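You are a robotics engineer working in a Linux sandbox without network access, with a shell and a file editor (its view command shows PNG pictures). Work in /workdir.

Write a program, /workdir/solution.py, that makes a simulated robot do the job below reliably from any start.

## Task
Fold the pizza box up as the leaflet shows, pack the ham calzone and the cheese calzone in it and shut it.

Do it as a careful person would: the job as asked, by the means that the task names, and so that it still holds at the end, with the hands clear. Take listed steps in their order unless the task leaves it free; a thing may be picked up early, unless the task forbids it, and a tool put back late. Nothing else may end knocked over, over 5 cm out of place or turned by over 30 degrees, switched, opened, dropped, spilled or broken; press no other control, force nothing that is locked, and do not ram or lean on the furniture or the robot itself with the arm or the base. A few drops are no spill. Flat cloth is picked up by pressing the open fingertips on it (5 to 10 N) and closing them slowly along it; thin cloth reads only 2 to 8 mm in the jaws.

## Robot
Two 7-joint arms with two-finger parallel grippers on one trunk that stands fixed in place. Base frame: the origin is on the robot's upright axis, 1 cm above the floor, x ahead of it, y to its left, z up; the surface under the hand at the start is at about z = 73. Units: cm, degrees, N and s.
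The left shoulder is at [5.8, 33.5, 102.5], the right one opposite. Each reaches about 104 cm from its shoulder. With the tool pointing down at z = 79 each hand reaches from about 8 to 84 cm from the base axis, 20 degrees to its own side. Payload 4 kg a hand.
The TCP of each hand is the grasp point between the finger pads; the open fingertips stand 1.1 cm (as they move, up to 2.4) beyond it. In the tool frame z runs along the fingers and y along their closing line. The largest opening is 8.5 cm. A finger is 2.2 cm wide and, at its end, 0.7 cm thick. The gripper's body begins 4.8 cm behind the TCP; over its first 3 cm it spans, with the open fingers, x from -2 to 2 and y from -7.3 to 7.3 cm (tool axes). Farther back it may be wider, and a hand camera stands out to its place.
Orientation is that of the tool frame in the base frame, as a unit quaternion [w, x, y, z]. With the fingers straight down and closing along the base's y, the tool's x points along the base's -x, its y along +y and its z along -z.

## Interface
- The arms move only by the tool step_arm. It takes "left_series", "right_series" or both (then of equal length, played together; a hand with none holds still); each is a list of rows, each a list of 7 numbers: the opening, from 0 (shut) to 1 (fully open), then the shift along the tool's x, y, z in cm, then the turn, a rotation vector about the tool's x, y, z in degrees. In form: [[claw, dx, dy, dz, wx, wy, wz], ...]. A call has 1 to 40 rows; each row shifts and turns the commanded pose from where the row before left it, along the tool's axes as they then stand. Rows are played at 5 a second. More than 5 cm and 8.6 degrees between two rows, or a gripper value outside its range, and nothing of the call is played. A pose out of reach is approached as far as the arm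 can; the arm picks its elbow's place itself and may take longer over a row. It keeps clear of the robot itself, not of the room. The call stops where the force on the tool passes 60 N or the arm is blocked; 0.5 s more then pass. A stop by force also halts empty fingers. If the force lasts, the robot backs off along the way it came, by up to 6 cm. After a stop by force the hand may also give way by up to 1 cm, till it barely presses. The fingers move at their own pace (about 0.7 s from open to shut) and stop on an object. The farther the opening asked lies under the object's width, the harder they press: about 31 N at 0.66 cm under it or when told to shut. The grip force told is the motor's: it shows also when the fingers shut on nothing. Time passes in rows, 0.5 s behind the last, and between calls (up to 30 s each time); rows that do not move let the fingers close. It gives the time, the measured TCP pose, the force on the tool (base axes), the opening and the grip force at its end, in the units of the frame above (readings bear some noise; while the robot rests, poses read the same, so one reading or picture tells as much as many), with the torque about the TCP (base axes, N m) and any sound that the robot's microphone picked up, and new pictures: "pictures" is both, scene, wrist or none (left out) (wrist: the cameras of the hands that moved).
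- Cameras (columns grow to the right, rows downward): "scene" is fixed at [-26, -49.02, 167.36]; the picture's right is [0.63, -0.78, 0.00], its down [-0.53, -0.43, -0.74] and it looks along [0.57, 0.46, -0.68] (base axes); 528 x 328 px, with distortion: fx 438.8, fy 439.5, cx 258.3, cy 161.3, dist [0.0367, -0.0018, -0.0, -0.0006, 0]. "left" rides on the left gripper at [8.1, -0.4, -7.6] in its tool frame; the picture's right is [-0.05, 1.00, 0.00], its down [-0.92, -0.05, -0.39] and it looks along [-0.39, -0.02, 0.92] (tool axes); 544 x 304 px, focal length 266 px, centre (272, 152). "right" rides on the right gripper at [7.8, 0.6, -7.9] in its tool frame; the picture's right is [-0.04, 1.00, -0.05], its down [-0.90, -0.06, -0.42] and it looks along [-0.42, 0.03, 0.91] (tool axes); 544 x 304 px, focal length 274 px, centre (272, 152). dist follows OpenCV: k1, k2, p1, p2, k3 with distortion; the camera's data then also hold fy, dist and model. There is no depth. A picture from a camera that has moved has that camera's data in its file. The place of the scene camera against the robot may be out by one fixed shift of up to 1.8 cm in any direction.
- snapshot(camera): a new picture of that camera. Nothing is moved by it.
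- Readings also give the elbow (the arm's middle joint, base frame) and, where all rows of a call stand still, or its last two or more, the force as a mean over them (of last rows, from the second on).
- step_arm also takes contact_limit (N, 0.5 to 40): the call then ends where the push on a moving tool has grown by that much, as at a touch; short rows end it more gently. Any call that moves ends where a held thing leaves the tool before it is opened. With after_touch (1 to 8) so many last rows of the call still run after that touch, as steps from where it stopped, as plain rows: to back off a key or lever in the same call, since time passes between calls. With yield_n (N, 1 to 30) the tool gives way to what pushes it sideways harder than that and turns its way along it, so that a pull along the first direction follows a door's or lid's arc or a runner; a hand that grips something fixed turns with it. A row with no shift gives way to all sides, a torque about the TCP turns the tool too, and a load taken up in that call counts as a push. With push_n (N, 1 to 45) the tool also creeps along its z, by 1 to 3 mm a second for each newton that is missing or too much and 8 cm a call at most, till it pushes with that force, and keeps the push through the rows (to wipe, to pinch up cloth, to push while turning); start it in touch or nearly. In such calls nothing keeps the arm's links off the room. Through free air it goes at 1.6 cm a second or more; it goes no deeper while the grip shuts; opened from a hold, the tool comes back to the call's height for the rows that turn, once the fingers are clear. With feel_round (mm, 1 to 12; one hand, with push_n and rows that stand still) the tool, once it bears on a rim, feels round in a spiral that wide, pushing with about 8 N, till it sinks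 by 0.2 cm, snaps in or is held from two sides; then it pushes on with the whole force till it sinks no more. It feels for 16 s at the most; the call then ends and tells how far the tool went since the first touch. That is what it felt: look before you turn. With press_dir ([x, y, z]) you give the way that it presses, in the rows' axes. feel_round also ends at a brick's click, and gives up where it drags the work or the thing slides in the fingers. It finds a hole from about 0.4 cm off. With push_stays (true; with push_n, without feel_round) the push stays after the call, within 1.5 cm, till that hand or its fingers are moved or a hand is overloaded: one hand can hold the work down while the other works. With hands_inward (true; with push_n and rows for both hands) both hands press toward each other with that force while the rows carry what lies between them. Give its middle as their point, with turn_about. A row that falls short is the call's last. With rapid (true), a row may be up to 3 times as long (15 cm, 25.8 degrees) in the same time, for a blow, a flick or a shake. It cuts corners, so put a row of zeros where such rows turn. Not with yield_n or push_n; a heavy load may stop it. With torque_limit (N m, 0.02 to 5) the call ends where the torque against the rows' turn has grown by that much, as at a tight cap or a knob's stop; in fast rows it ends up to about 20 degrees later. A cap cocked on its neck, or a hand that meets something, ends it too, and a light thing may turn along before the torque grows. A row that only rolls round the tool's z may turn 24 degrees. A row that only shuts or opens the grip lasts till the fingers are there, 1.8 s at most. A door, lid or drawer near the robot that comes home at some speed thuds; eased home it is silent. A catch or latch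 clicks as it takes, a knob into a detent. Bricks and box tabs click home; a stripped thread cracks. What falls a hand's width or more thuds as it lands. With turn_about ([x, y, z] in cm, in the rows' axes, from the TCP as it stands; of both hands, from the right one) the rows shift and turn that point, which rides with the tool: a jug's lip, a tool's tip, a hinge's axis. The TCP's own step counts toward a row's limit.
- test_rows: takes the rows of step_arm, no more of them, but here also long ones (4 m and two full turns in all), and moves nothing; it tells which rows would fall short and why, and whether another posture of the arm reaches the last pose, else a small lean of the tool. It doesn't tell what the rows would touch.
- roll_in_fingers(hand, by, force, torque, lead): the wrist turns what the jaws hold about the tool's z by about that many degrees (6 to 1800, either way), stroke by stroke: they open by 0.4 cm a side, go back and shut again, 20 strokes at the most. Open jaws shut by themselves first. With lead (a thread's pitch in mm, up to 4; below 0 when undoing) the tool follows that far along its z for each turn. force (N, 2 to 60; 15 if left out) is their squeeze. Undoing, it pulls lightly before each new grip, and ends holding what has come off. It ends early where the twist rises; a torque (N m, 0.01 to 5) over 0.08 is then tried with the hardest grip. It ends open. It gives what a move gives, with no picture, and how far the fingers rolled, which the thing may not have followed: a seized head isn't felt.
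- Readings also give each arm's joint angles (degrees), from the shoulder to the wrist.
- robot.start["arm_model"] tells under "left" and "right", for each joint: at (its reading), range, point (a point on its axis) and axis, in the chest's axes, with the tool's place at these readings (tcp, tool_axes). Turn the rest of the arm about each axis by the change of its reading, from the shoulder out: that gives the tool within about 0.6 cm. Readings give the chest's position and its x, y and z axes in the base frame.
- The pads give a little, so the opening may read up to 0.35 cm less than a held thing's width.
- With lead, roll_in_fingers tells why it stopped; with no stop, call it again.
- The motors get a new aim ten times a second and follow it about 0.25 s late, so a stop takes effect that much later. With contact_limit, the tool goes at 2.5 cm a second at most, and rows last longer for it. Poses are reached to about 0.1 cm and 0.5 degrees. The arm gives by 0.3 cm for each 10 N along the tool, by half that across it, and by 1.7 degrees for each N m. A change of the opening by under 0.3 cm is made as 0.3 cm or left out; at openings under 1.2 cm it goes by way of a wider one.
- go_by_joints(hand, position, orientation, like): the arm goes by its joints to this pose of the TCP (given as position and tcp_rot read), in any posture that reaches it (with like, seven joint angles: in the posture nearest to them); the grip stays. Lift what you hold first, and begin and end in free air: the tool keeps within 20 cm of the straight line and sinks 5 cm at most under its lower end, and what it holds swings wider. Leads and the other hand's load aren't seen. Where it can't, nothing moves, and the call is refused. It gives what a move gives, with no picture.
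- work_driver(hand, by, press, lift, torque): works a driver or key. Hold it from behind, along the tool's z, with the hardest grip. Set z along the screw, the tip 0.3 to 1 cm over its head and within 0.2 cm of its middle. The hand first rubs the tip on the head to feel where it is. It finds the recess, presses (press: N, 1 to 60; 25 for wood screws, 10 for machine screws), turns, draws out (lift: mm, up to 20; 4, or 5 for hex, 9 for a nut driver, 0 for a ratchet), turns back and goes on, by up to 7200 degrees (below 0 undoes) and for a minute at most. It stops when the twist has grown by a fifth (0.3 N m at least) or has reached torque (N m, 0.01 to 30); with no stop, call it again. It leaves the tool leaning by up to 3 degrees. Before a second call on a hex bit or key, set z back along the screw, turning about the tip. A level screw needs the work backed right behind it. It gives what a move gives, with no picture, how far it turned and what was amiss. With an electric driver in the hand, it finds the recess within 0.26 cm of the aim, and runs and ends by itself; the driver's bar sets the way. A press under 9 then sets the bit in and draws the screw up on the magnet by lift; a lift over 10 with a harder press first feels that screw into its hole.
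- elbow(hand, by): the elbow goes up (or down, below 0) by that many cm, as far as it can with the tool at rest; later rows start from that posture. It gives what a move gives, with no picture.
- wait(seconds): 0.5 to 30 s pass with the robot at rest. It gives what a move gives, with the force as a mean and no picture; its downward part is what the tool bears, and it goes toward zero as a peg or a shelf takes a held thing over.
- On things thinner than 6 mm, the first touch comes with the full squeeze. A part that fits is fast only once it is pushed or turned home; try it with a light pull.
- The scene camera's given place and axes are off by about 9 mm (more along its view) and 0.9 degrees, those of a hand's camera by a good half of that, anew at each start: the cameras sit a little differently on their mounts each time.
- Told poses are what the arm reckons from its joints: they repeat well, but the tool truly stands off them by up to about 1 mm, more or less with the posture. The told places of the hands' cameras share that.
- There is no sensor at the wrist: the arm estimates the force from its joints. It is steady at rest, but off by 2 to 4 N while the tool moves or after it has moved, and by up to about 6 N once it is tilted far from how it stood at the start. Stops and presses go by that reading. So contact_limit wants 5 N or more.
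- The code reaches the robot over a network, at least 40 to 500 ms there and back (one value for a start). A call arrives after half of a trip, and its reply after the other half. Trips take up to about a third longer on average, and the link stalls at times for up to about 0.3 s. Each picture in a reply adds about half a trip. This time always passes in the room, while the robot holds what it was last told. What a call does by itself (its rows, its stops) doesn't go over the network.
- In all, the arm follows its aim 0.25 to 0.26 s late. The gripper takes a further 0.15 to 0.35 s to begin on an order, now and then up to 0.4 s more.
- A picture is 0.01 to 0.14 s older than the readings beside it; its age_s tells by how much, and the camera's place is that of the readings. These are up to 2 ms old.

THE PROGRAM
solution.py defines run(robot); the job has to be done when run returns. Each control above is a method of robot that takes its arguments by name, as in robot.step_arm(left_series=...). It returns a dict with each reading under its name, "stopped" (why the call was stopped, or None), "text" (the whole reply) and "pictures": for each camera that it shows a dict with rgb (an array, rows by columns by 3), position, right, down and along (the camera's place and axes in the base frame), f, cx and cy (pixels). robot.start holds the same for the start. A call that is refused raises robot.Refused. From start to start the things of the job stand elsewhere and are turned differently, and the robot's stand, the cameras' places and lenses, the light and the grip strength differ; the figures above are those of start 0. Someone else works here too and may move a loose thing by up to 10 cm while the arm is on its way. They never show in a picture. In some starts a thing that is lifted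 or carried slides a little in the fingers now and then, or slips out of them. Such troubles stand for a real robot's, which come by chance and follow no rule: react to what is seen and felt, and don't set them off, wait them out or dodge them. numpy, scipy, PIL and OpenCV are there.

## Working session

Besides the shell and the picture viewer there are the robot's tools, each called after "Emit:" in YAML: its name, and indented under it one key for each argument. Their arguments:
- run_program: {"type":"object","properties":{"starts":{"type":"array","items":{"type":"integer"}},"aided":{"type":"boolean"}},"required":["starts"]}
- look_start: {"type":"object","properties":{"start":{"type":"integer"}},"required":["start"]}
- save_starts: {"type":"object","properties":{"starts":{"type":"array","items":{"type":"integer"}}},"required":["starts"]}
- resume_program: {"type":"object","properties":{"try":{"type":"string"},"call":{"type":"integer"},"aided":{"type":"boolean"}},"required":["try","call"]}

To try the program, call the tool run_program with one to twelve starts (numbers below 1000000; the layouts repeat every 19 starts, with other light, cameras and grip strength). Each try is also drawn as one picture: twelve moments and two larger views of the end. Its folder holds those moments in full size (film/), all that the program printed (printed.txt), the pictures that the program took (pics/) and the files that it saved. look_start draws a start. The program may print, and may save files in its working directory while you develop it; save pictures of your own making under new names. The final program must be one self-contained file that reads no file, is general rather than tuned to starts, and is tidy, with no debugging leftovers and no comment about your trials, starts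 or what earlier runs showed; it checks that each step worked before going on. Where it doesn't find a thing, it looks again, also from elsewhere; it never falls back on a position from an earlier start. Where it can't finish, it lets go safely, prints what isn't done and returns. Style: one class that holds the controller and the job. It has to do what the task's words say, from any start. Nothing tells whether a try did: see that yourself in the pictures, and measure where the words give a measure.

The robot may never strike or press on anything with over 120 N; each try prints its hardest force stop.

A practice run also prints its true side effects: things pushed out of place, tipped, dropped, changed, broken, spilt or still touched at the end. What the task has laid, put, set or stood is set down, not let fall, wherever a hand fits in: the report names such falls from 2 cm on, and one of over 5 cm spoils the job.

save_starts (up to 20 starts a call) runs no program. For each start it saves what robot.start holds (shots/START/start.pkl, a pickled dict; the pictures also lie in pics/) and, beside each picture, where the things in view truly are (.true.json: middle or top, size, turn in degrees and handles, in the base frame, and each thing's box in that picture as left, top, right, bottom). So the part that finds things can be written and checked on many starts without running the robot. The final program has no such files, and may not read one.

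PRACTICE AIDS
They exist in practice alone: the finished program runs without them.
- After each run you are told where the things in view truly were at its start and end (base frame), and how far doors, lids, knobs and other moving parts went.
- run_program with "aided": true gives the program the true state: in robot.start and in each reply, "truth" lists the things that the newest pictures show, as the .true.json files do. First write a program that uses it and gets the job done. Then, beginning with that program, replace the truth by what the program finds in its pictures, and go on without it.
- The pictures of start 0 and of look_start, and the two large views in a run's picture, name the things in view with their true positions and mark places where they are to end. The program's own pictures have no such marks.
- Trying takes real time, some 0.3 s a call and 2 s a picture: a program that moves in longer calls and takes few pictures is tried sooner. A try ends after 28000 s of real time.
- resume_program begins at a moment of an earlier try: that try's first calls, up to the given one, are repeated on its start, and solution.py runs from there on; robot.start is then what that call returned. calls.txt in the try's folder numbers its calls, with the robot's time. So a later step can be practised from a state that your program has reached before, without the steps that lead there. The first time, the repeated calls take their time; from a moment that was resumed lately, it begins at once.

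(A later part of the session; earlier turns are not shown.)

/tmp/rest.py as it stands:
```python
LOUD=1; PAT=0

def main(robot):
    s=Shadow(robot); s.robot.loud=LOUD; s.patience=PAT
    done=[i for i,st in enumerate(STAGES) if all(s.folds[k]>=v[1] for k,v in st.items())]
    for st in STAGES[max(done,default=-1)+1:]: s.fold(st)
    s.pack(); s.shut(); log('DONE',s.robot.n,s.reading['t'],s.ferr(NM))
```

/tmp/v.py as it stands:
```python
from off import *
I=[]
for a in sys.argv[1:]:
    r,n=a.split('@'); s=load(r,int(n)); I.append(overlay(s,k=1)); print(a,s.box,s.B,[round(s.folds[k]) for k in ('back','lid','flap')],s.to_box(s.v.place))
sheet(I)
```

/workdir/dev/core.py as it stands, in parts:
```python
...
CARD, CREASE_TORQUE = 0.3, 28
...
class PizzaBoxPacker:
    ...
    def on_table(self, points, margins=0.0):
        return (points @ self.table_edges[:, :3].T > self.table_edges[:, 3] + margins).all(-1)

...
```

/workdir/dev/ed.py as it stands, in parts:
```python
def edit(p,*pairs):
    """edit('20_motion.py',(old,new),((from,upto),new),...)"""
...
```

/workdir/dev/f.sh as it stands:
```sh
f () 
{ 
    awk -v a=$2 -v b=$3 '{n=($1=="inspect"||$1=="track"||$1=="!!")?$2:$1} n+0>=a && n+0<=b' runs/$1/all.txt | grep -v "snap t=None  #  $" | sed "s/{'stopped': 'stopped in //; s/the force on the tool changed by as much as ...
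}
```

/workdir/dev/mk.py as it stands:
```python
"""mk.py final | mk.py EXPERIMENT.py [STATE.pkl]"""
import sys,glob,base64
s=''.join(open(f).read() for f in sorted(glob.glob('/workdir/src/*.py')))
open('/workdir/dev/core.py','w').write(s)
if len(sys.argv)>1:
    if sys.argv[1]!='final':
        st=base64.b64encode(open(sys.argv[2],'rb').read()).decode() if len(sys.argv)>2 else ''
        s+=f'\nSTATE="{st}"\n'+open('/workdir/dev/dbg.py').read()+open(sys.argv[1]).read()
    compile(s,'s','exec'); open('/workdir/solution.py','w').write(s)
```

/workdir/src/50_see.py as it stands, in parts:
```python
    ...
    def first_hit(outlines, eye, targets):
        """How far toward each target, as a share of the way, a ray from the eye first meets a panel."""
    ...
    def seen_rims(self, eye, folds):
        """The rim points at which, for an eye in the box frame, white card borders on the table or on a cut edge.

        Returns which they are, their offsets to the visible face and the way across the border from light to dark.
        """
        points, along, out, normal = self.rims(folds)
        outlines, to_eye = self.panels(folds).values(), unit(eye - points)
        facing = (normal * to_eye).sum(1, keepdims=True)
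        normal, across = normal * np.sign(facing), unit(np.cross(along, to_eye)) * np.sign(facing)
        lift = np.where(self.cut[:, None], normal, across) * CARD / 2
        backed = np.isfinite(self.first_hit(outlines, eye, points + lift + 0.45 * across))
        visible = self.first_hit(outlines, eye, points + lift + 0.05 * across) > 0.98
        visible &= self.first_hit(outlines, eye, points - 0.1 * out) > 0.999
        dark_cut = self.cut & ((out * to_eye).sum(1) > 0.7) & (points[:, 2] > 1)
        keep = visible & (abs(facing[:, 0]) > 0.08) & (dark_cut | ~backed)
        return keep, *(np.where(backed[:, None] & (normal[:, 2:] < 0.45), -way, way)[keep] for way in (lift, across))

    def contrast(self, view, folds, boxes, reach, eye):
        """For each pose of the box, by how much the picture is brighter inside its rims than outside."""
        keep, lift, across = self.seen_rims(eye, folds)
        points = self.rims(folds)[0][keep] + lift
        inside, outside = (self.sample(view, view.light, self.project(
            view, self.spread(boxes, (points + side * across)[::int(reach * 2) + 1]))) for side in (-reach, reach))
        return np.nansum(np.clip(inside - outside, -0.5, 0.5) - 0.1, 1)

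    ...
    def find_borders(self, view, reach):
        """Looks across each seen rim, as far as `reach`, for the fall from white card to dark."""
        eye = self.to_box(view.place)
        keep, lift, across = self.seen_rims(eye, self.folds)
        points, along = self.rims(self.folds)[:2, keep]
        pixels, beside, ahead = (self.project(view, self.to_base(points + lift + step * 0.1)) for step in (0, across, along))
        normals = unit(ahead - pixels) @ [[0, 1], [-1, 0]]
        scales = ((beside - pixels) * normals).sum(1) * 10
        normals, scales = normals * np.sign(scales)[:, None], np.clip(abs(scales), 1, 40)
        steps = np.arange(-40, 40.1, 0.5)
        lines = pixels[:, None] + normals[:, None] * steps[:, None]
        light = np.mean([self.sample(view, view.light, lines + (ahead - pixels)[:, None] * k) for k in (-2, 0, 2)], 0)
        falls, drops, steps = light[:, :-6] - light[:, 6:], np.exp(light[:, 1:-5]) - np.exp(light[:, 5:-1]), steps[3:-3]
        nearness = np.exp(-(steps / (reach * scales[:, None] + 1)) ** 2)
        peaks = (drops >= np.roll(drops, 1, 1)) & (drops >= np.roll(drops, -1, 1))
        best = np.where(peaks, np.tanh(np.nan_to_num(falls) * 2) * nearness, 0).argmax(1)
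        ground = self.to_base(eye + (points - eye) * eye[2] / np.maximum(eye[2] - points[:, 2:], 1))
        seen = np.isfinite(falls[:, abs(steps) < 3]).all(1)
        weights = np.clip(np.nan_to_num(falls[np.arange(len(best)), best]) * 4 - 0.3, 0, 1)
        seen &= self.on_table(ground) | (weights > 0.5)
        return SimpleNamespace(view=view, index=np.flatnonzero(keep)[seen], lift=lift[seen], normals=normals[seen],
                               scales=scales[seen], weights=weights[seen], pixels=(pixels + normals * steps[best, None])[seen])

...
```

```bash
cd /workdir; cat src/30_box.py; . dev/f.sh; f 085_start79 440 470 150 | tail -8; f 085_start83 430 490 150 | tail -8
```

```text
    # ---- The box as a model ----

    def to_base(self, points):
        return np.asarray(points, float) @ turn(Z, self.box[2]).T + (*self.box[:2], self.table)

    def to_box(self, points):
        return (np.asarray(points, float) - (*self.box[:2], self.table)) @ turn(Z, self.box[2])

    def spread(self, boxes, points):
        """Where box points lie in the base frame for each of many poses of the box."""
        return points @ turn(Z, -boxes[..., 2]) + (boxes * (1, 1, 0) + Z * self.table)[..., None, :]

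    @staticmethod
    def panels(folds):
        """The outline of each panel in the box frame, at the middle of the card, for these fold angles."""
        front, top, inner = -HALF - WALL, -HALF - WALL - WALL_TOP, -HALF - WALL - WALL_TOP - INNER_WALL
        back, edge = HALF + WALL, HALF + WALL

        def mirrored(*half):
            return list(half) + [(-x, y) for x, y in reversed(half)]

        # name: parent, a point on the crease, the way out from it, outline
        parts = {
            "floor": (None, None, None, mirrored((HALF, -HALF), (HALF, HALF))),
            "front": ("floor", (0, -HALF), -Y, mirrored((HALF, -HALF), (HALF, front))),
            "top": ("front", (0, front), -Y, mirrored((7.3, front), (7.3, top))),
            "inner": ("top", (0, top), -Y, mirrored((7.3, top), (7.1, inner), (5.8, inner), (5.6, inner - 0.27),
                                                    (2.7, inner - 0.27), (2.5, inner))),
            "back": ("floor", (0, HALF), Y, mirrored((HALF, HALF), (HALF, back))),
            "lid": ("back", (0, back), Y, mirrored((LID_HALF, back), (LID_HALF, LID_END))),
            "flap": ("lid", (0, LID_END), Y, mirrored((6.7, LID_END), (5.5, LID_END + FLAP)))}
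        for sx in (-1, 1):
            side = [(HALF, -EAR_CREASE), (edge, -EAR_CREASE), (edge, EAR_CREASE), (HALF, EAR_CREASE)]
            wing = [(LID_HALF, 12.4), (8.5, 12.9), (9.6, 14.0), (10.3, 15.2), (LID_HALF + WING, 16.3),
                    (LID_HALF + WING, 24.2), (LID_HALF, 25.4)]
            parts[f"side{sx}"] = "floor", (sx * HALF, 0), sx * X, np.array(side) * (sx, 1)
            parts[f"wing{sx}"] = "lid", (sx * LID_HALF, 0), sx * X, np.array(wing) * (sx, 1)
            for sy, end in ((-1, EAR_CREASE + FRONT_EAR), (1, EAR_CREASE + BACK_EAR)):
                ear = [(7.8, EAR_CREASE), (7.8, end), (10.8, end), (11.8, end - 2), (11.8, EAR_CREASE)]
                parts[f"ear{sx}{sy}"] = f"side{sx}", (0, sy * EAR_CREASE), sy * Y, np.array(ear) * (sx, sy)
        outlines = {}
        for name, (_, _, _, outline) in parts.items():
            points, link = np.c_[outline, np.full(len(outline), CARD / 2)], name
            while link != "floor":
                parent, crease, out, _ = parts[link]
                pivot = np.r_[crease, CARD / 2]
                points, link = (points - pivot) @ turn(np.cross(out, Z), folds[link]).T + pivot, parent
            outlines[name] = points
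        return outlines

    def card_points(self, folds):
        """Points on the rims of the panels that stand off the table."""
        points = np.vstack([along_line(outline, 1.2) for outline in self.panels(folds).values()])
        return points[points[:, 2] > 1.5]

    def finger(self, point, axes, facing=(0, 0, 0)):
        """The pose that puts the shut fingers' tip on a box point: its lowest rim, or the one toward `facing`."""
        lead = axes.T @ (facing - Z / 2)
        rim = np.clip(lead[:2] * 8, -1, 1) * (FINGER_WIDTH / 2, FINGER_THICKNESS)
        axes = turn(Z, self.box[2]) @ axes
        return self.to_base(point) - axes @ (*rim, TIP), axes

    def jaws(self, point, axes, width):
        """The pose and opening that put the middle between the open fingertips on a box point."""
        tip = TIP + 5.715 * (np.sqrt(1 - (width / 11.43 - 0.103) ** 2) - 0.9947)
        axes = turn(Z, self.box[2]) @ axes
        return self.to_base(point) - axes[:, 2] * tip, axes, width

    # ---- Planning: a stroke is a list of key poses, with a cost and a tag that names it ----

    def pin_choices(self, spots, folds):
        """Poses that put the lowest corner of the shut fingers on a spot (x, y, z, cost) and keep off raised card."""
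        leans = [(0, 0)] + list(product((14, 26, 38), range(0, 360, 30)))
        choices = list(product(range(0, 360, 45), leans))
        axes = np.array([attitude(heading, *lean) for heading, lean in choices])
        corners = np.c_[np.clip(-8 * axes[:, 2, :2], -1, 1) * (FINGER_WIDTH / 2, FINGER_THICKNESS),
                        np.full(len(axes), TIP)]
        spots = np.repeat(np.array(spots, float), len(axes), 0)
        copies = len(spots) // len(axes)
        places = spots[:, :3] - np.tile(np.einsum("nij,nj->ni", axes, corners), (copies, 1))
        costs = spots[:, 3] + np.tile([(lean / 30) ** 2 for _, (lean, _) in choices], copies)
        axes = np.tile(axes, (copies, 1, 1))
        balls = places[:, None] + HAND_BALLS[:, :3] @ np.swapaxes(axes, 1, 2)
        card = np.vstack([self.card_points(each) for each in folds])
        keep = self.gap(balls, card, 0.9, first=0 if spots[0, 2] < 1 else 2) > 0
        keep &= self.on_table(self.to_base(spots[:, :3]), 1.5)
        return self.to_base(places[keep])[:, None], turn(Z, self.box[2]) @ axes[keep, None], costs[keep]

    @staticmethod
    def stacked(strokes):
        places, axes = (np.array([[pose[part] for pose in poses] for poses, _, _ in strokes]) for part in (0, 1))
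        return places, axes, [cost for _, cost, _ in strokes]

    def plan_solo(self, strokes, hands=HANDS):
        """Picks the hand and the stroke that suit each other best."""
        best = SimpleNamespace(cost=np.inf)
        for hand in hands if strokes else ():
            work = self.postures(hand, *self.stacked(strokes))
            if len(work.costs) and work.costs[0] < best.cost:
                poses, _, tag = strokes[work.index[0]]
                best = SimpleNamespace(cost=work.costs[0], hand=hand, poses=poses, tag=tag, swivel=work.swivels[0],
                                       balls=work.balls[0], pin=None)
        return best

    def pick_pin(self, pins, hold, stroke_balls, limit=np.inf):
        """The best of the holder's postures that leaves room for a stroke of the other arm, or None."""
        alive = np.arange(min(np.searchsorted(hold.costs, limit), 1200))
        gaps = np.full(len(alive), 99.0)
        for balls in stroke_balls[::-1]:
            gaps = np.minimum(gaps, self.gap(hold.balls[alive, 0], balls, RADII))
            alive, gaps = alive[gaps > 0.3], gaps[gaps > 0.3]
        arm = stroke_balls[:, WRIST_BALL:]
        arms = self.gap(hold.balls[alive, 0], arm.reshape(-1, 3), np.tile(RADII[WRIST_BALL:], len(arm)), first=WRIST_BALL)
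        costs = hold.costs[alive] + np.maximum(0, 2.5 - gaps) + np.maximum(0, 3 - arms / 3) ** 2
        if costs.min(initial=np.inf) >= limit:
            return None
        best = alive[costs.argmin()]
        return SimpleNamespace(cost=costs.min(), swivel=hold.swivels[best], balls=hold.balls[best],
                               pose=(pins[0][hold.index[best], 0], pins[1][hold.index[best], 0]))

    def plan_pair(self, strokes, pins, alone=0):
        """Picks a hand, a stroke and a pin for the other hand. The first `alone` poses are passed without the pin."""
        best = SimpleNamespace(cost=np.inf)
        for hand in HANDS if strokes else ():
            work = self.postures(hand, *self.stacked(strokes))
            if not len(work.costs) or work.costs[0] > best.cost:
                continue
            places, axes, costs = pins
            strain = np.maximum(norm((places - self.shoulder[OTHER[hand]])[:, 0, :2]) - PIN_REACH + 2, 0) / 4
            hold = self.postures(OTHER[hand], places, axes, costs + strain)
            for index, swivel, balls, cost in zip(work.index, work.swivels, work.balls, work.costs):
                pin = self.pick_pin(pins, hold, balls[alone:], best.cost - cost)
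                if pin:
                    poses, _, tag = strokes[index]
                    best = SimpleNamespace(cost=cost + pin.cost, hand=hand, poses=poses, tag=tag, swivel=swivel,
                                           balls=balls, pin=pin)
        return best

    def take_places(self, plan):
        """Brings the working hand to where its stroke begins, after the other has pinned the box if that is planned."""
        if plan.cost == np.inf:
            raise RuntimeError("the work is out of reach")
        if plan.pin:
            holder, (place, axes), balls = OTHER[plan.hand], plan.pin.pose, plan.pin.balls
            self.travel(holder, (place + Z * 8, axes), plan.pin.swivel, np.vstack([balls, balls + Z * 8]))
            self.track_box([holder])
            self.pin(holder, *plan.pin.pose)
        self.travel(plan.hand, plan.poses[0][:2], plan.swivel, plan.balls)

454 step r[0.6 8.5 3.2] F[0 1 -2] # piz[56.4 14.5 73.8 64. 0.] 
455 step l[2. -5.4 5.1] F[-1 0 -1] w5.8 g0 # BW=87 LID=90 FL=88 piz[56.7 14.4 73.8 64. 0.] ham[54.9 11.9 75.3 -28. 0.] che[57.4 17.3 75.3 -24. 0.] 
456 step l[2.1 -5.3 12.4] F[0 2 -1] w5.8 g0 # 
457 step l[2.1 -5.4 11.9] F[0 2 -1] # 
458 step l[0.1 -4.6 4.7] F[1 -1 -1] # LID=92 
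459 step r[0.6 10.5 3.2] F[0 -1 -2] # 
460 step l[0.1 -4.6 8.] F[-1 0 0] # 
461 step r[0.5 10.4 8.] F[0 0 -2] # 
435 step l[-0.6 8.5 3.2] F[1 1 0] # piz[43.1 13.2 73.2 1. 0.] ham[40.2 13.6 74.6 92. 0.] che[46.2 13.7 74.6 -89. 0.] {'hardest press of base, trunk or
436 step r[1.8 -5.3 5.7] F[0 0 0] w5.84 g0 # BW=87 LID=90 FL=89 piz[43.2 12.9 73.2 1. 0.] ham[40.3 13.3 74.6 92. 0.] che[46.3 13.5 74.6 -88. 0.] {'har
437 step r[1.7 -5.3 12.5] F[0 1 -1] w5.84 g0 # {'hardest press of base, trunk or arm so far': '57 N'}
438 step r[1.9 -5.4 12.1] F[0 1 -1] # {'hardest press of base, trunk or arm so far': '57 N'}
439 step r[1. -4.5 5.3] F[1 1 0] # LID=92 FL=87 {'hardest press of base, trunk or arm so far': '57 N'}
440 step l[-0.5 10.4 3.2] F[1 0 0] # {'hardest press of base, trunk or arm so far': '57 N'}
441 step r[0.9 -4.6 8.1] F[1 2 0] # {'hardest press of base, trunk or arm so far': '57 N'}
442 step l[-0.6 10.5 8.] F[1 0 0] # {'hardest press of base, trunk or arm so far': '57 N'}
```

```bash
cd /workdir; cat dev/dbg.py; tail -n 3 runs/085_start79/calls.txt | cut -c1-600; cat dev/rest.py; ls runs/085_start79/*.pkl | tail -50 | tr '\n' ' ' | sed 's/runs\/085_start79\///g'
```

```text
import pickle, base64, traceback, time
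np.set_printoptions(precision=1,suppress=True,linewidth=200)
_log=open('log.txt','w'); _all=open('all.txt','w')
def log(*a,both=True):
    for f in (_log,_all) if both else (_all,): f.write(' '.join(map(str,a))+'\n'); f.flush()
SH={'left side':'LS','right side':'RS','left front ear':'LFE','right front ear':'RFE','left back ear':'LBE','right back ear':'RBE','front wall':'FW','wall top':'WT','inner wall':'IW','back wall':'BW','lid':'LID','left lid wing':'LW','right lid wing':'RW','lid flap':'FL'}
class Spy:
    def __init__(s,r): s.r=r; s.start=r.start; s.Refused=r.Refused; s.n=0; s.T={}; s.shown={}; s.job=None; s.loud=False; s.see(r.start)
    def see(s,rep):
        s.new={t['name'].replace('pizza box ',''):t for t in rep.get('truth') or []}; s.T.update(s.new)
    def changes(s):
        out=[]
        for k,v in SH.items():
            if k in s.new and abs(s.new[k]['now']-s.shown.get(k,0))>1.5: s.shown[k]=s.new[k]['now']; out.append(f"{v}={s.shown[k]:.0f}")
        for k in ('pizza box','ham calzone','cheese calzone'):
            b=s.new.get(k)
            if b:
                v=np.array([*b['centre'],b['yaw'],b['tilt']])
                if (abs(v-s.shown.get(k,0))>[.15,.15,.15,1.5,1.5]).any(): s.shown[k]=v; out.append(f'{k[:3]}{v}')
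        return ' '.join(out)
    def __getattr__(s,name):
        def call(**kw):
            g=''
            if name=='go_by_joints':
                j=s.job; h=kw['hand']; B=j.balls(h,*j.place_arm(h,np.linspace(j.posture(h)[0],kw['like'],12))); O=j.balls_now(OTHER[h])
                g='gaps '+' '.join(f'{v[0]:.1f}/{v.min():.1f}/{v[-1]:.1f}' for v in (j.gap(B,O[k:],RADII[k:],k) for k in (0,14)))
            try: rep=getattr(s.r,name)(**kw)
            except s.Refused as e: log('REFUSED',name,g or str(e)[:150]); raise
            s.n+=1; s.see(rep); j=s.job; out=f"{s.n} {name[:4]} t={rep.get('t')}"
            for h in HANDS:
                if (h+'_series' in kw or kw.get('hand')==h) and h+'_position' in rep:
                    R=Rotation.from_quat(np.roll(rep[h+'_tcp_rot'],-1)).as_matrix(); p=np.array(rep[h+'_position']); w=rep[h+'_width']
                    tip=TIP+5.715*(np.sqrt(1-(w/11.43-0.103)**2)-0.9947)
                    out+=f" {h[0]}{j.to_box(p+R[:,2]*tip)} F{np.round(rep[h+'_wrist_force']@turn(Z,j.box[2])).astype(int)}"+(f" w{w} g{rep[h+'_finger_force']:.0f}" if w>0.05 else '')
            if j.pinning and j.pinning+'_position' in rep:
                d=(rep[j.pinning+'_position']-j.aim[j.pinning][0])@turn(Z,j.box[2])
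                if abs(d-s.shown.get('d',0)).max()>.15: s.shown['d']=d; out+=f' pin{d}'
            ex={k:v for k,v in rep.items() if k not in ('text','taken','t','truth','pictures','chest position','chest axes','head pan, tilt') and v is not None and not k.startswith(('left_','right_'))}
            ex={k[:150]:str(v)[:90] for k,v in ex.items() if 'stopped in' not in k and 'joints allow' not in k}
            log(out,g,'#',s.changes(),ex or '',both=s.loud or any('so far' not in k and 'left the tool' not in v and not ('changed by as much' in v and kw.get('contact_limit',9)<7) for k,v in ex.items()))
            return rep
        return call
class Dbg(PizzaBoxPacker):
    loose=packed=[]; slipped_at=None
    def __init__(s,robot):
        spy=Spy(robot); spy.job=s
        if STATE:
            d=pickle.loads(base64.b64decode(STATE)); spy.n=d.pop('n'); spy.T=d.pop('T')|spy.T; s.__dict__.update(d); s.robot=spy
            s.reading=spy.wait(seconds=0.5)
        else: super().__init__(spy)
    def mark(s,tag):
        r=s.robot
        log(f'== {tag} call {r.n} t={s.reading["t"]} box{s.box}',' '.join(f"{v}={r.T[k]['now']:.0f}"+'?'*(k not in r.new) for k,v in SH.items() if k in r.T and abs(r.T[k]['now'])>1))
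        pickle.dump({k:v for k,v in s.__dict__.items() if k not in('robot','reading')}|{'n':r.n,'T':r.T},open(f'state{r.n}.pkl','wb'))
    def snap(s,*cams):
        for c in cams or ('scene',): s.robot.snapshot(camera=c)
    def true_box(s):
        T=s.robot.new; b=s.robot.T['pizza box']; c=np.array(b['centre'][:2]); yaw=b['yaw']
        P={'left side':(-7.65,0),'right side':(7.65,0),'front wall':(0,-7.65),'back wall':(0,7.65)}
        A=np.array([v for k,v in P.items() if k in T]+[(0,0)]); B=np.array([T[k]['pivot'][:2] for k in P if k in T]+[c])
        if len(A)>3:
            yaw=np.degrees(np.angle((((B-B.mean(0))@[1,1j])*((A-A.mean(0))@[1,-1j])).sum())); c=B.mean(0)-turn(Z,yaw)[:2,:2]@A.mean(0)
        return np.array([*c,yaw])
class Stop(Exception): pass
class Shadow(Dbg):
    patience=0
    def err(s):
        if 'pizza box' not in s.robot.new: return '[?]'
        d=(s.box-s.true_box()+180)%360-180; d[:2]=(d*(1,1,0)@turn(Z,s.box[2]))[:2]; return str(d)
    def ferr(s,names=None):
        T=s.robot.new; return ' '.join(f"{SH[v]}={s.folds[k]:.0f}/{T[v]['now']:.0f}" for k,v in NM.items() if v in T and (k in (names or ()) or abs(s.folds[k]-T[v]['now'])>8))
    def note(s,e):
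        tb=traceback.extract_tb(e.__traceback__); log('!!',s.robot.n,str(e)[:110],'<',' '.join(f.name for f in tb[1:]))
        s.patience-='work is out of reach' not in str(e)
        if s.patience<0: s.snap('scene'); raise Stop()
        return e
    def fit_box(s,views,**k):
        s.share=super().fit_box(views,**k); return s.share
    def view(s,*a):
        v=super().view(*a)
        if len(a)<2 or not a[1]: pickle.dump((s.reading|{'pictures':None},s.robot.new,s.true_box(),{k:x for k,x in s.__dict__.items() if k not in('robot','reading','last') and not callable(x)}),open(f'view{s.robot.n}.pkl','wb'))
        return v
    def track_box(s,hands):
        b=s.box.copy()
        try: super().track_box(hands)
        finally: log(f'  track {s.robot.n} {s.share:.2f} moved{s.box-b} err{s.err()}',both=s.share<.55 or 'pizza box' in s.robot.new and (abs((s.box-s.true_box()+180)%360-180)>(.4,.4,1.5)).any())
    def inspect(s,creases=()):
        try: return super().inspect(creases)
        finally: log(f'  inspect {s.robot.n} {s.share:.2f} err{s.err()}',s.ferr(creases)); s.save()
    def save(s):
        r=s.robot; pickle.dump({k:v for k,v in s.__dict__.items() if k not in('robot','reading','last','patience') and not callable(v)}|{'n':r.n,'T':r.T},open(f'state{r.n}.pkl','wb'))
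    def survey(s,p):
        super().survey(p); T=s.robot.T
        log(f'survey {s.robot.n} box{s.box} err{s.err()} table {s.table:.2f}/{T["pizza box"]["centre"][2]-.15:.2f}'); s.save()
    def perform(s,step,plan=None):
        plan=plan or next(step); L=step.gi_frame.f_locals
        ln=lambda a:f'{np.degrees(np.arccos(min(1,-a[2,2]))):.0f}'
        if plan.cost<np.inf: log(s.robot.n,step.__name__,*[L[k] for k in ('name','sx','sy') if k in L],L['way'][-1] if 'way' in L else '',plan.hand[0],f'c{plan.cost:.1f} lean',ln(plan.poses[-1][1]),ln(plan.pin.pose[1]) if plan.pin else '')
        super().perform(step,plan)
    def pack_one(s,plan):
        c,berth=plan.calzone,plan.berth
        if plan.cost<np.inf: log(s.robot.n,'pack',c.place,c.yaw,berth[0],plan.hand[0],f'c{plan.cost:.1f} l{np.degrees(np.arccos(-plan.tag[0][2,2])):.0f} spin{plan.tag[1]:.0f} h{plan.tag[2]}')
        super().pack_one(plan)
NM={'side-1':'left side','side1':'right side','ear-1-1':'left front ear','ear1-1':'right front ear','ear-11':'left back ear','ear11':'right back ear','front':'front wall','top':'wall top','inner':'inner wall','back':'back wall','lid':'lid','wing-1':'left lid wing','wing1':'right lid wing','flap':'lid flap'}
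def run(robot):
    try: main(robot)
    except Stop: pass
    except Exception: log('\n'.join(l[:160] for l in traceback.format_exc().split('\n') if '^^' not in l)[-700:])
459 1245.2 s step_arm
460 1246.3 s step_arm
461 1247.5 s step_arm

def main(robot):
    s=Shadow(robot); s.robot.loud=LOUD; s.patience=PAT
    done=[i for i,st in enumerate(STAGES) if all(s.folds[k]>=v[1] for k,v in st.items())]
    for st in STAGES[max(done,default=-1)+1:]: s.fold(st)
    s.pack(); s.shut(); log('DONE',s.robot.n,s.reading['t'],s.ferr(NM))
view256.pkl view269.pkl view272.pkl view274.pkl view284.pkl view286.pkl view291.pkl view292.pkl view305.pkl view307.pkl view312.pkl view313.pkl view322.pkl view324.pkl view326.pkl view329.pkl view352.pkl view354.pkl view359.pkl view36.pkl view361.pkl view363.pkl view366.pkl view389.pkl view391.pkl view393.pkl view395.pkl view398.pkl view4.pkl view41.pkl view42.pkl view432.pkl view434.pkl view436.pkl view438.pkl view447.pkl view449.pkl view55.pkl view57.pkl view6.pkl view61.pkl view62.pkl view69.pkl view73.pkl view74.pkl view8.pkl view82.pkl view87.pkl view88.pkl view95.pkl 
```

```bash
cd /workdir; sed -n '/def behind_lid/,$p' src/40_fold.py
```

```text
    def behind_lid(self, back, lid, short):
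        """The place for the rim of an upright finger that bears on the lid's outer side, `short` of its end."""
        overhangs = back + lid < 90
        return self.on_lid(back, lid, LID - short * (not overhangs), -CARD / 2) - Z * short * overhangs

    def crease_back(self):
        """Takes a wing in the jaws and swings the lid and the back wall up as one piece."""
        def holding(sx, axes, angle, back_off=0.0):
            axes = turn(X, min(angle, 40)) @ axes
            point = self.on_lid(angle, 0, 6.7, 1.2) + X * sx * (LID_HALF + 0.05) - axes[:, 2] * back_off
            return self.jaws(point, axes, 0)[:2]

        strokes = [([holding(sx, attitude(heading, lean, 90), *key) for key in ((0, 7), (0,), (55,), (30, 6))],
                    0, (sx, attitude(heading, lean, 90))) for sx, heading, lean in product((-1, 1), (90, 270), (10, 20))]
        spots = [(x, y, CARD, 0) for x, y in product((-3.5, 0, 3.5), (-2.5, 1))]
        hand, (sx, axes) = yield self.plan_pair(strokes, self.pin_choices(spots, [self.folds | {"back": 90}]))
        self.set_jaws(hand, 2.5)
        self.descend(hand, holding(sx, axes, 0, 6), holding(sx, axes, 0))
        self.gripping = hand
        self.set_jaws(hand, 0)
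        self.glide(hand, [holding(sx, axes, angle) for angle in np.linspace(0, 55, 12)], rest=5)
        self.glide(hand, [holding(sx, axes, angle) for angle in np.linspace(55, 27, 6)])
        self.let_go()
        self.glide(hand, [holding(sx, axes, 27, 7)])

    def raise_back(self):
        """Pushes the lid from behind until the back wall stands and the lid's own crease is broken."""
        def behind(axes, angle, short, off=0.0):
            return self.finger(self.behind_lid(min(angle, 90), max(angle - 90, 0), short) + Y * off, axes, -Y)

        keys = (20, -8, 3), (20, 3.5, 3), (90, 2), (140, 2)
        strokes = [([behind(axes, *key) for key in keys], cost, axes) for axes, cost in attitudes((90, 270), (0, 180))]
        spots = [(x, -7.45, WALL + CARD, abs(x) / 8) for x in (-3, 0, 3)]
        hand, axes = yield self.plan_pair(strokes, self.pin_choices(spots, [self.folds | {"back": 90, "lid": 50}]))
        self.descend(hand, behind(axes, *keys[1]))
        self.glide(hand, [behind(axes, a, np.interp(a, (20, 60), (3.5, 2))) for a in range(20, 141, 5)], pace=1, rest=10)
        self.glide(hand, [*(behind(axes, a, 2) for a in range(130, 50, -10)), behind(axes, 55, -6)], pace=1.5)

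    def shut_lid(self):
        """Leads the lid down with the rear jaw while the front jaw bends the flap in and the other hand backs the box."""
        angles = along_line([(self.folds["back"], self.folds["lid"]), (88, 44), (89, 66)], 6)
        rears = [self.behind_lid(back, lid, 2.7)[1:] for back, lid in angles]
        lead = [(rear - (7, 0), rear) for rear in (rears[0] + (2.5, 8), rears[0] + (2.5, 0), *rears)]
        fronts = (-7.3, 9.7), (-7.1, 8.2), (-6.4, 7.1), (-6, 6.3), (-6.15, 5), (-7.2, 5), (-8.2, 5.2)
        rears = (66, 3.5), (67, 4), (69, 4.5), (72, 4.5), (81, 4.5), (87, 4.2), (87, 4.2)
        tuck = [(front, self.behind_lid(90, *rear)[1:]) for front, rear in zip(fronts, rears)]
        at_edge = not self.on_table(self.to_base(self.panels(self.folds)["floor"]), 2.5).all()
        strokes = [([self.astride(*tips, axes) for tips in (lead[0], lead[-1], tuck[0], tuck[3], tuck[-1])],
                    cost + AWKWARD * at_edge, axes) for axes, cost in attitudes((0, 180), (0, 180))]
        stops = [([self.finger(point, turn(X, -3) @ axes, -Y) for point in ((0, 7.4, 3.4), (0, 9.4, 11))], cost / 2, None)
                 for axes, cost in attitudes((90, 270), range(0, 181, 45))]
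        plan = self.plan_pair(strokes, self.stacked(stops), alone=1)
        backing, plan.pin = getattr(plan, "pin", None), None
        hand, axes = yield plan
        backer, (stop, stop_axes), back_off = OTHER[hand], backing.pose, turn(Z, self.box[2]) @ Y * 2
        self.set_jaws(hand, 7)
        try:
            self.stroke(hand, [self.astride(*tips, axes) for tips in lead], limit=20)
            self.folds = self.folds | {"back": 90, "lid": 66}
            if not self.try_travel(backer, (stop + back_off + Z * 7.6, stop_axes), backing.swivel):
                raise RuntimeError("the hand finds no way behind the box")
            self.descend(backer, (stop + back_off, stop_axes), (stop, stop_axes))
            self.stroke(hand, [self.astride(*tips, axes) for tips in tuck], pace=0.25, rest=3, limit=25)
        except RuntimeError:
            self.set_jaws(hand, 7)
            self.rise(hand, 21)
            raise
        self.folds = self.after("shut")
        self.withdraw(hand)
        self.stroke(hand, [self.finger((0, -4.5, WALL + CARD + high), axes) for high in (3, 0.1)], rest=5, limit=30)
        self.glide(backer, [(stop + back_off, stop_axes)], pace=0.8)

    def slide_box(self, way):
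        """Takes a side wall in the jaws and slides the box over the table through a chain of poses."""
        def holding(sx, axes):
            place, axes = self.finger((sx * (HALF + 0.15), 0, 1.2), axes)
            place, axes = self.to_box(place), turn(Z, -self.box[2]) @ axes
            poses = list(zip(self.spread(way, place[None])[:, 0], turn(Z, way[:, 2]) @ axes))
            return [(poses[0][0] + Z * 7, poses[0][1]), *poses, (poses[-1][0] + Z * 7, poses[-1][1])]

        strokes = [(holding(sx, axes), cost, (sx, axes)) for sx in (-1, 1) if self.folds[f"side{sx}"] > 70
                   for axes, cost in attitudes((90, 270), (90, 270), [20])]
        hand, grip = yield self.plan_solo(strokes)
        way[0] = self.box
        poses = holding(*grip)
        self.set_jaws(hand, 2.5)
        self.descend(hand, *poses[:2])
        self.gripping = hand
        self.set_jaws(hand, 0)
        self.glide(hand, poses[2:-1], pace=0.8, rest=2)
        self.box = way[-1]
```

```bash
cd /workdir; . dev/f.sh; f 085_start91 403 445 190; dev/py /tmp/v.py 085_start91@403 085_start91@416 085_start91@418 085_start91@420 085_start91@422 085_start91@426 085_start91@441 085_start91@443 2>&1 | tail -9
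```

```text
 inspect 403 0.72 err[0.2 -0. 0.3] 
404 go_b l[10.1 -10.5 28.1] F[0 -1 2] # 
405 slide_box [64.8 23.6 91.8] l c1.0 lean 0 
406 go_b l[7.9 0.1 8.2] F[-1 0 2] # 
 track 407 1.04 moved[-0.1 -0. -0.2] err[0.1 -0. 0.1]
408 step l[8. 0.1 8.2] F[-1 0 2] w2.49 g0 # 
409 step l[7.8 0.1 1.2] F[0 -1 4] w2.49 g0 # 
410 step l[7.8 0. 1.2] F[0 -1 4] w0.28 g21 # piz[59.1 15.6 73.4 2. 0.] che[62.1 15.9 74.8 93. 0.] 
411 step l[6. 15.7 1.2] F[-3 -1 3] w0.28 g21 # piz[64.8 23.8 73.4 92. 0.] ham[64.4 20.9 74.8 -177. 0.] che[64.5 26.8 74.8 -177. 0.] 
412 step l[7.8 0.1 1.2] F[-1 2 3] w2.49 g0 # 
413 step l[7.8 0.2 12.1] F[1 1 2] w2.49 g0 # 
414 step l[7.8 0.2 12.1] F[0 0 2] # 
415 go_b l[0.3 12.5 31.1] F[-1 1 3] # 
 inspect 416 0.67 err[2.9 -43.4 -148.9] 
416 shut_lid l c9.6 lean 1 
417 go_b l[2. 14.6 21.1] F[0 0 4] # 
 track 418 0.49 moved[0. 0. 0.] err[2.9 -43.4 -148.9]
!! 418 the box is not where it was < perform perform track_box track_box
419 go_b l[-3.7 0.6 28.7] F[1 -1 2] # 
421 go_b l[-3.8 -0.6 24.9] F[1 -1 4] # 
 inspect 422 0.68 err[-38.5 -15.8 -91.8] BW=89/46 LID=89/23 FL=90/55
423 go_b l[45.9 4.2 28.1] F[-1 -1 3] # 
424 shut_lid r c9.9 lean 1 
425 go_b r[2. -4.9 12.2] F[-1 2 -1] # 
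 track 426 0.91 moved[-1.2 -0.5 1.1] err[-40. -15.5 -90.8]
427 step r[3.1 -4.5 13.] F[-1 2 -1] w7.03 g0 # 
428 step r[2. -5.7 10.6] F[-2 -1 -2] w7.03 g0 # 
429 step r[2. -6.3 9.5] F[1 1 0] w7.03 g0 # 
430 go_b l[0.7 11. 10.8] F[-2 -2 3] # LBE=83 BW=28 LID=16 FL=47 piz[62.8 23.2 73.4 85. 0.] ham[62.1 20.4 74.8 177. 0.] che[62.9 26.3 74.8 176. 0.] 
431 step l[0.7 8.9 3.2] F[-1 -1 1] # 
432 step r[1.9 -5.4 5.2] F[1 3 0] w5.8 g0 # 
433 step r[2. -5.5 12.5] F[0 1 -1] w5.8 g0 # 
434 step r[2. -5.5 12.1] F[0 1 -1] # 
435 step r[0.1 -4.5 4.8] F[-2 2 -1] # 
436 step l[0.7 10.9 3.2] F[-1 -1 1] # 
437 step r[0.1 -4.6 8.1] F[-2 2 -1] # 
438 step l[0.8 10.9 8.1] F[-2 -1 2] # 
439 go_b l[13.3 17.3 11.7] F[-2 -1 3] # 
440 go_b r[-4.8 -4.6 28.7] F[1 1 -2] # 
442 go_b r[-4.9 -6. 24.8] F[-1 2 0] # 
 inspect 443 0.78 err[-37. -15.2 -84.4] BW=88/28 LID=89/16 FL=90/47
085_start91@403 [58.9 15.6  1.9] [58.9 15.6  1.5] [46, 25, 57] [-0.1  9.  42.4]
085_start91@416 [64.8 23.6 91.8] [64.8 23.7 91.9] [46, 25, 57] [ 0.1  6.5 42.4]
085_start91@418 [ 29.9  -2.3 -57.1] [64.8 23.7 91.8] [46, 25, 57] [10.2 14.5 30.9]
085_start91@420 [ 29.9  -2.3 -57.1] [64.8 23.7 92. ] [46, 25, 57] [ 1.3 -2.7 40. ]
085_start91@422 [ 29.9  -2.3 -57.1] [64.8 23.7 92. ] [90, 90, 90] [ 1.1 -3.9 36.2]
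085_start91@426 [26.3  7.8  0.2] [64.8 23.7 92. ] [89, 89, 90] [10.1 -5.  22.2]
085_start91@441 [25.1  7.3  1.2] [62.8 23.2 85.5] [46, 25, 57] [ 0.8 -2.4 40. ]
085_start91@443 [25.1  7.3  1.2] [62.8 23.2 85.5] [90, 90, 90] [ 0.7 -3.7 36.2]
```

View /workdir/v/a.png

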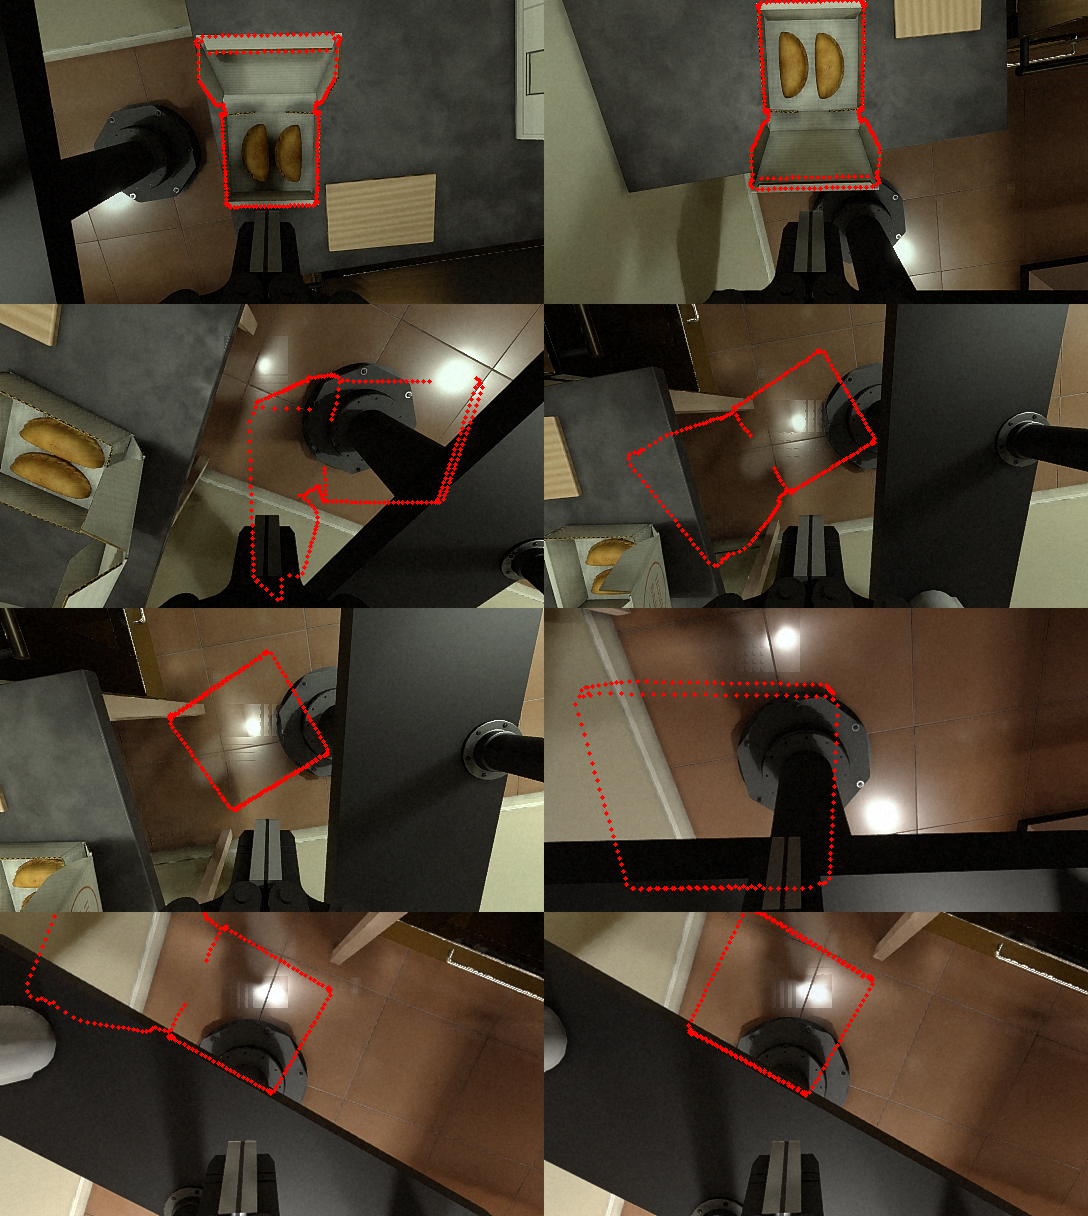

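```bash
cd /workdir; cat dev/miss.py; dev/py miss.py 085_start91@416 085_start91@403 | tail; grep -h "inspect" runs/085*/log.txt | awk '{print $3}' | sort -n | head -20 | tr '\n' ' '
```

```text
from off import *
I=[]
for a in sys.argv[1:]:
    r,n=a.split('@'); s=load(r,int(n)); L=[]; fb=s.find_borders
    def spy(*a): L.append(fb(*a)); return L[-1]
    s.find_borders=spy; f=s.match_box([s.v]); b=L[-1]; P=s.project(s.v,s.to_base(s.rims(s.folds)[0][b.index]+b.lift))
    c=(P.min(0)+P.max(0))/2; h=(P.max(0)-P.min(0)).max()/2+8; k=250/h
    im=cv2.warpAffine(np.uint8(np.clip(s.v.rgb*1.6,0,255)),np.array([[k,0,250-k*c[0]],[0,k,250-k*c[1]]]),(500,500),flags=cv2.INTER_CUBIC)
    for p,q,ok,w in zip(P,b.pixels,f,b.weights):
        p,q=(tuple(np.int32((x-c)*k+250)) for x in (p,q)); cv2.circle(im,p,2,(0,255,0) if ok else (255,0,0) if w>.2 else (0,80,255),-1)
        if not ok and w>.2: cv2.line(im,p,q,(255,255,0))
    I.append(im); print(a,f.mean().round(2),s.box-s.B)
sheet(I)
085_start91@416 0.47 [ 0.7 -0.4 -0.1]
085_start91@403 0.74 [ 0.2 -0.   0.3]
0.58 0.58 0.60 0.61 0.66 0.66 0.67 0.67 0.68 0.68 0.70 0.70 0.70 0.71 0.72 0.72 0.72 0.73 0.73 0.74 
```

View /workdir/v/a.png

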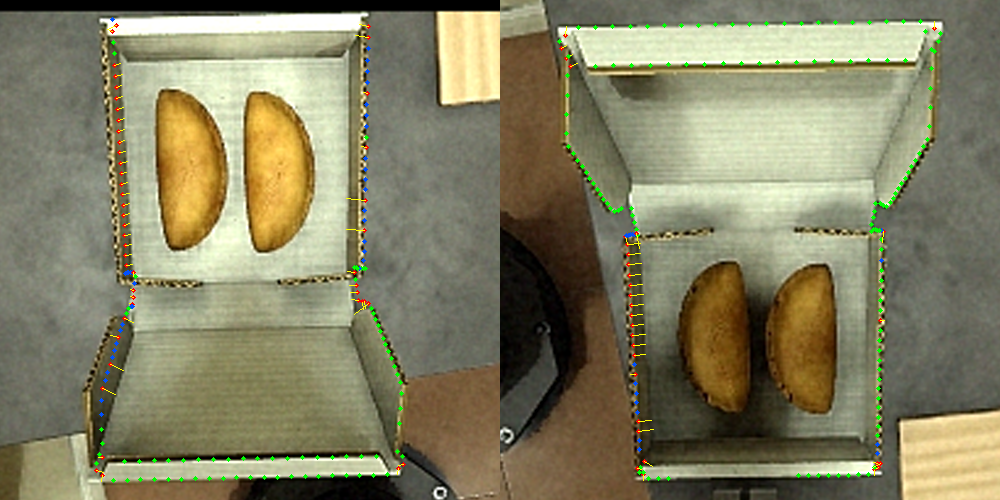

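```bash
cd /workdir; cat dev/bench.py; cat dev/py; cat dev/ed.py; ls runs/085_start*/view*.pkl | wc -l
```

```text
"""bench.py: fit errors and shares over the saved views"""
from off import *
import os,re
from multiprocessing import Pool
def one(r):
    out=[]; log=open(f'/workdir/runs/{r}/all.txt').read(); K={int(n):k for k,n in re.findall(r'(track|inspect) (\d+)',log)}
    m=re.search(r'\n(\d+) shut_lid',log); end=int(m[1])+4 if m else 422
    c=f'/tmp/bench_{r}.pkl'
    if not os.path.exists(c):
        D=[]
        for n in K:
            if n<=end and os.path.exists(f'/workdir/runs/{r}/view{n}.pkl'):
                s=load(r,n)
                if 'pizza box' in s.T: s.v.colour=s.v.rgb=None; D.append((n,s.__dict__))
        pickle.dump(D,open(c,'wb'))
    for n,d in pickle.load(open(c,'rb')):
        s=PizzaBoxPacker.__new__(PizzaBoxPacker); s.__dict__.update(d); f=s.folds
        st=3 if f['lid']>10 else 2 if f['inner']>70 else 1 if f['front']>10 else 0
        s.box=s.B+np.random.RandomState(n).randn(3)*(.25,.25,1); sh=s.fit_box([s.v],credit=8*(K[n]=='track')); e=s.box-s.B
        out.append((r,n,K[n],st,sh,norm(e[:2]),abs(e[2])))
    return out
if __name__=='__main__':
    R=sum(Pool(2).map(one,[os.path.basename(d) for d in glob.glob('/workdir/runs/083_*')]),[])
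    for k in ('inspect','track'):
        for st in range(4):
            A=np.array([r[4:] for r in R if r[2]==k and r[3]==st])
            print(k,st,len(A),'share min/p10/med %.2f %.2f %.2f'%tuple(np.percentile(A[:,0],(0,10,50))),'err med/p90/max %.2f %.2f %.2f'%tuple(np.percentile(A[:,1],(50,90,100))),'yaw %.1f %.1f'%tuple(np.percentile(A[:,2],(90,100))))
    print([f'{r[0][9:]}@{r[1]} {r[4]:.2f} {r[5]:.1f}' for r in sorted(R,key=lambda r:-r[5])[:7]]); print([f'{r[0][9:]}@{r[1]} {r[4]:.2f}' for r in sorted(R,key=lambda r:r[4])[:7]])
#!/bin/sh
cd /workdir/dev; PYTHONPATH=/workdir/dev:$PYTHONPATH exec python3 "$@"
def edit(p,*pairs):
    """edit('20_motion.py',(old,new),((from,upto),new),...)"""
    p=p if p[0]=='/' else '/workdir/src/'+p; s=open(p).read()
    for a,b in pairs:
        if isinstance(a,tuple):
            i=s.index(a[0]); j=s.index(a[1],i) if a[1] else len(s); s=s[:i]+b+s[j:]
        else:
            assert s.count(a)==1,(p,a,s.count(a)); s=s.replace(a,b)
    open(p,'w').write(s)
964
```

```bash
cd /workdir; sed -i "s#runs/083_\*#runs/08[35]_*#; s#{r\[0\]\[9:\]}@#{r[0][2]+r[0][9:]}@#g" dev/bench.py; cp -r src /tmp/src_085; time dev/py bench.py
```

```text
inspect 0 80 share min/p10/med 0.77 0.86 0.92 err med/p90/max 0.10 0.16 0.29 yaw 0.4 0.6
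inspect 1 54 share min/p10/med 0.81 0.84 0.89 err med/p90/max 0.11 0.16 0.30 yaw 0.3 0.4
inspect 2 117 share min/p10/med 0.65 0.76 0.84 err med/p90/max 0.11 0.22 0.35 yaw 0.4 0.9
inspect 3 126 share min/p10/med 0.39 0.68 0.81 err med/p90/max 0.10 0.20 0.80 yaw 0.5 6.6
track 0 387 share min/p10/med 0.54 0.88 0.98 err med/p90/max 0.19 0.41 1.60 yaw 0.7 5.5
track 1 102 share min/p10/med 0.87 0.95 1.00 err med/p90/max 0.17 0.34 0.48 yaw 0.6 0.8
track 2 287 share min/p10/med 0.55 0.86 0.97 err med/p90/max 0.19 0.38 3.16 yaw 0.6 2.3
track 3 37 share min/p10/med 0.54 0.71 0.87 err med/p90/max 0.19 0.33 0.66 yaw 0.6 2.1
['591@315 1.03 3.2', '585@82 1.07 1.6', '582@13 0.63 1.5', '574@99 0.82 1.1', '362@26 0.95 1.0', '590@294 0.58 1.0', '367@13 0.70 1.0']
['578@341 0.39', '591@416 0.46', '590@27 0.54', '364@430 0.54', '365@258 0.55', '369@15 0.56', '583@427 0.57']
real	3m25.539s
user	6m34.156s
sys	0m3.027s
```

```bash
cd /workdir; cat > /tmp/e.py <<'E'
from ed import edit
edit('50_see.py',
(("        backed = np.isfinite(self.first_hit","    def contrast"),
'''        beyond = self.first_hit(outlines, eye, points + lift + 0.45 * across)
        foot = (beyond < 0.975) & (points[:, 2] < CARD) & ~self.cut
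        flip = np.where(np.isfinite(beyond) & (normal[:, 2] < 0.45), -1, 1)[:, None]
        lift[foot] = (Z - out[foot]) * CARD / 2
        visible = self.first_hit(outlines, eye, points + lift + np.where(foot[:, None], -0.1, 0.05) * across) > 0.98
        visible &= self.first_hit(outlines, eye, points - 0.1 * out) > 0.999
        dark_cut = self.cut & ((out * to_eye).sum(1) > 0.7) & (points[:, 2] > 1)
        keep = visible & (abs(facing[:, 0]) > 0.08) & (dark_cut | foot & (normal[:, 2] > 0.99) | np.isinf(beyond))
        self.foot = foot[keep]
        return keep, (lift * flip)[keep], (across * flip)[keep]

'''),
("seen &= self.on_table(ground) | (weights > 0.5)","seen &= self.on_table(ground) & ~self.foot | (weights > 0.5)"))
E
dev/py /tmp/e.py; python3 dev/mk.py; dev/py miss.py 085_start91@416 085_start91@403 085_start78@341 085_start91@315;  time dev/py bench.py
```

```text
085_start91@416 0.63 [ 0.7 -0.   0.4]
085_start91@403 0.78 [ 0.1 -0.   0.2]
085_start78@341 0.55 [   0.7    4.3 -359.3]
085_start91@315 0.95 [-0.1  0.1  0.4]
inspect 0 80 share min/p10/med 0.75 0.83 0.89 err med/p90/max 0.10 0.18 0.26 yaw 0.4 0.6
inspect 1 54 share min/p10/med 0.80 0.83 0.86 err med/p90/max 0.11 0.17 0.30 yaw 0.3 0.4
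inspect 2 117 share min/p10/med 0.68 0.76 0.83 err med/p90/max 0.11 0.23 0.32 yaw 0.4 0.8
inspect 3 126 share min/p10/med 0.49 0.68 0.82 err med/p90/max 0.10 0.19 0.66 yaw 0.5 0.7
track 0 387 share min/p10/med 0.54 0.83 0.96 err med/p90/max 0.19 0.41 2.61 yaw 0.7 4.8
track 1 102 share min/p10/med 0.50 0.90 0.97 err med/p90/max 0.17 0.32 0.86 yaw 0.6 3.2
track 2 287 share min/p10/med 0.56 0.85 0.95 err med/p90/max 0.20 0.36 1.02 yaw 0.6 2.3
track 3 37 share min/p10/med 0.60 0.76 0.88 err med/p90/max 0.17 0.32 0.44 yaw 0.6 1.0
['585@109 0.60 2.6', '368@94 0.91 1.5', '582@13 0.63 1.5', '367@139 0.60 1.3', '590@294 0.58 1.0', '367@13 0.70 1.0', '362@26 0.92 1.0']
['578@341 0.49', '368@197 0.50', '590@27 0.54', '369@15 0.56', '365@258 0.56', '576@372 0.57', '590@294 0.58']
real	3m29.390s
user	6m37.018s
sys	0m3.470s
```

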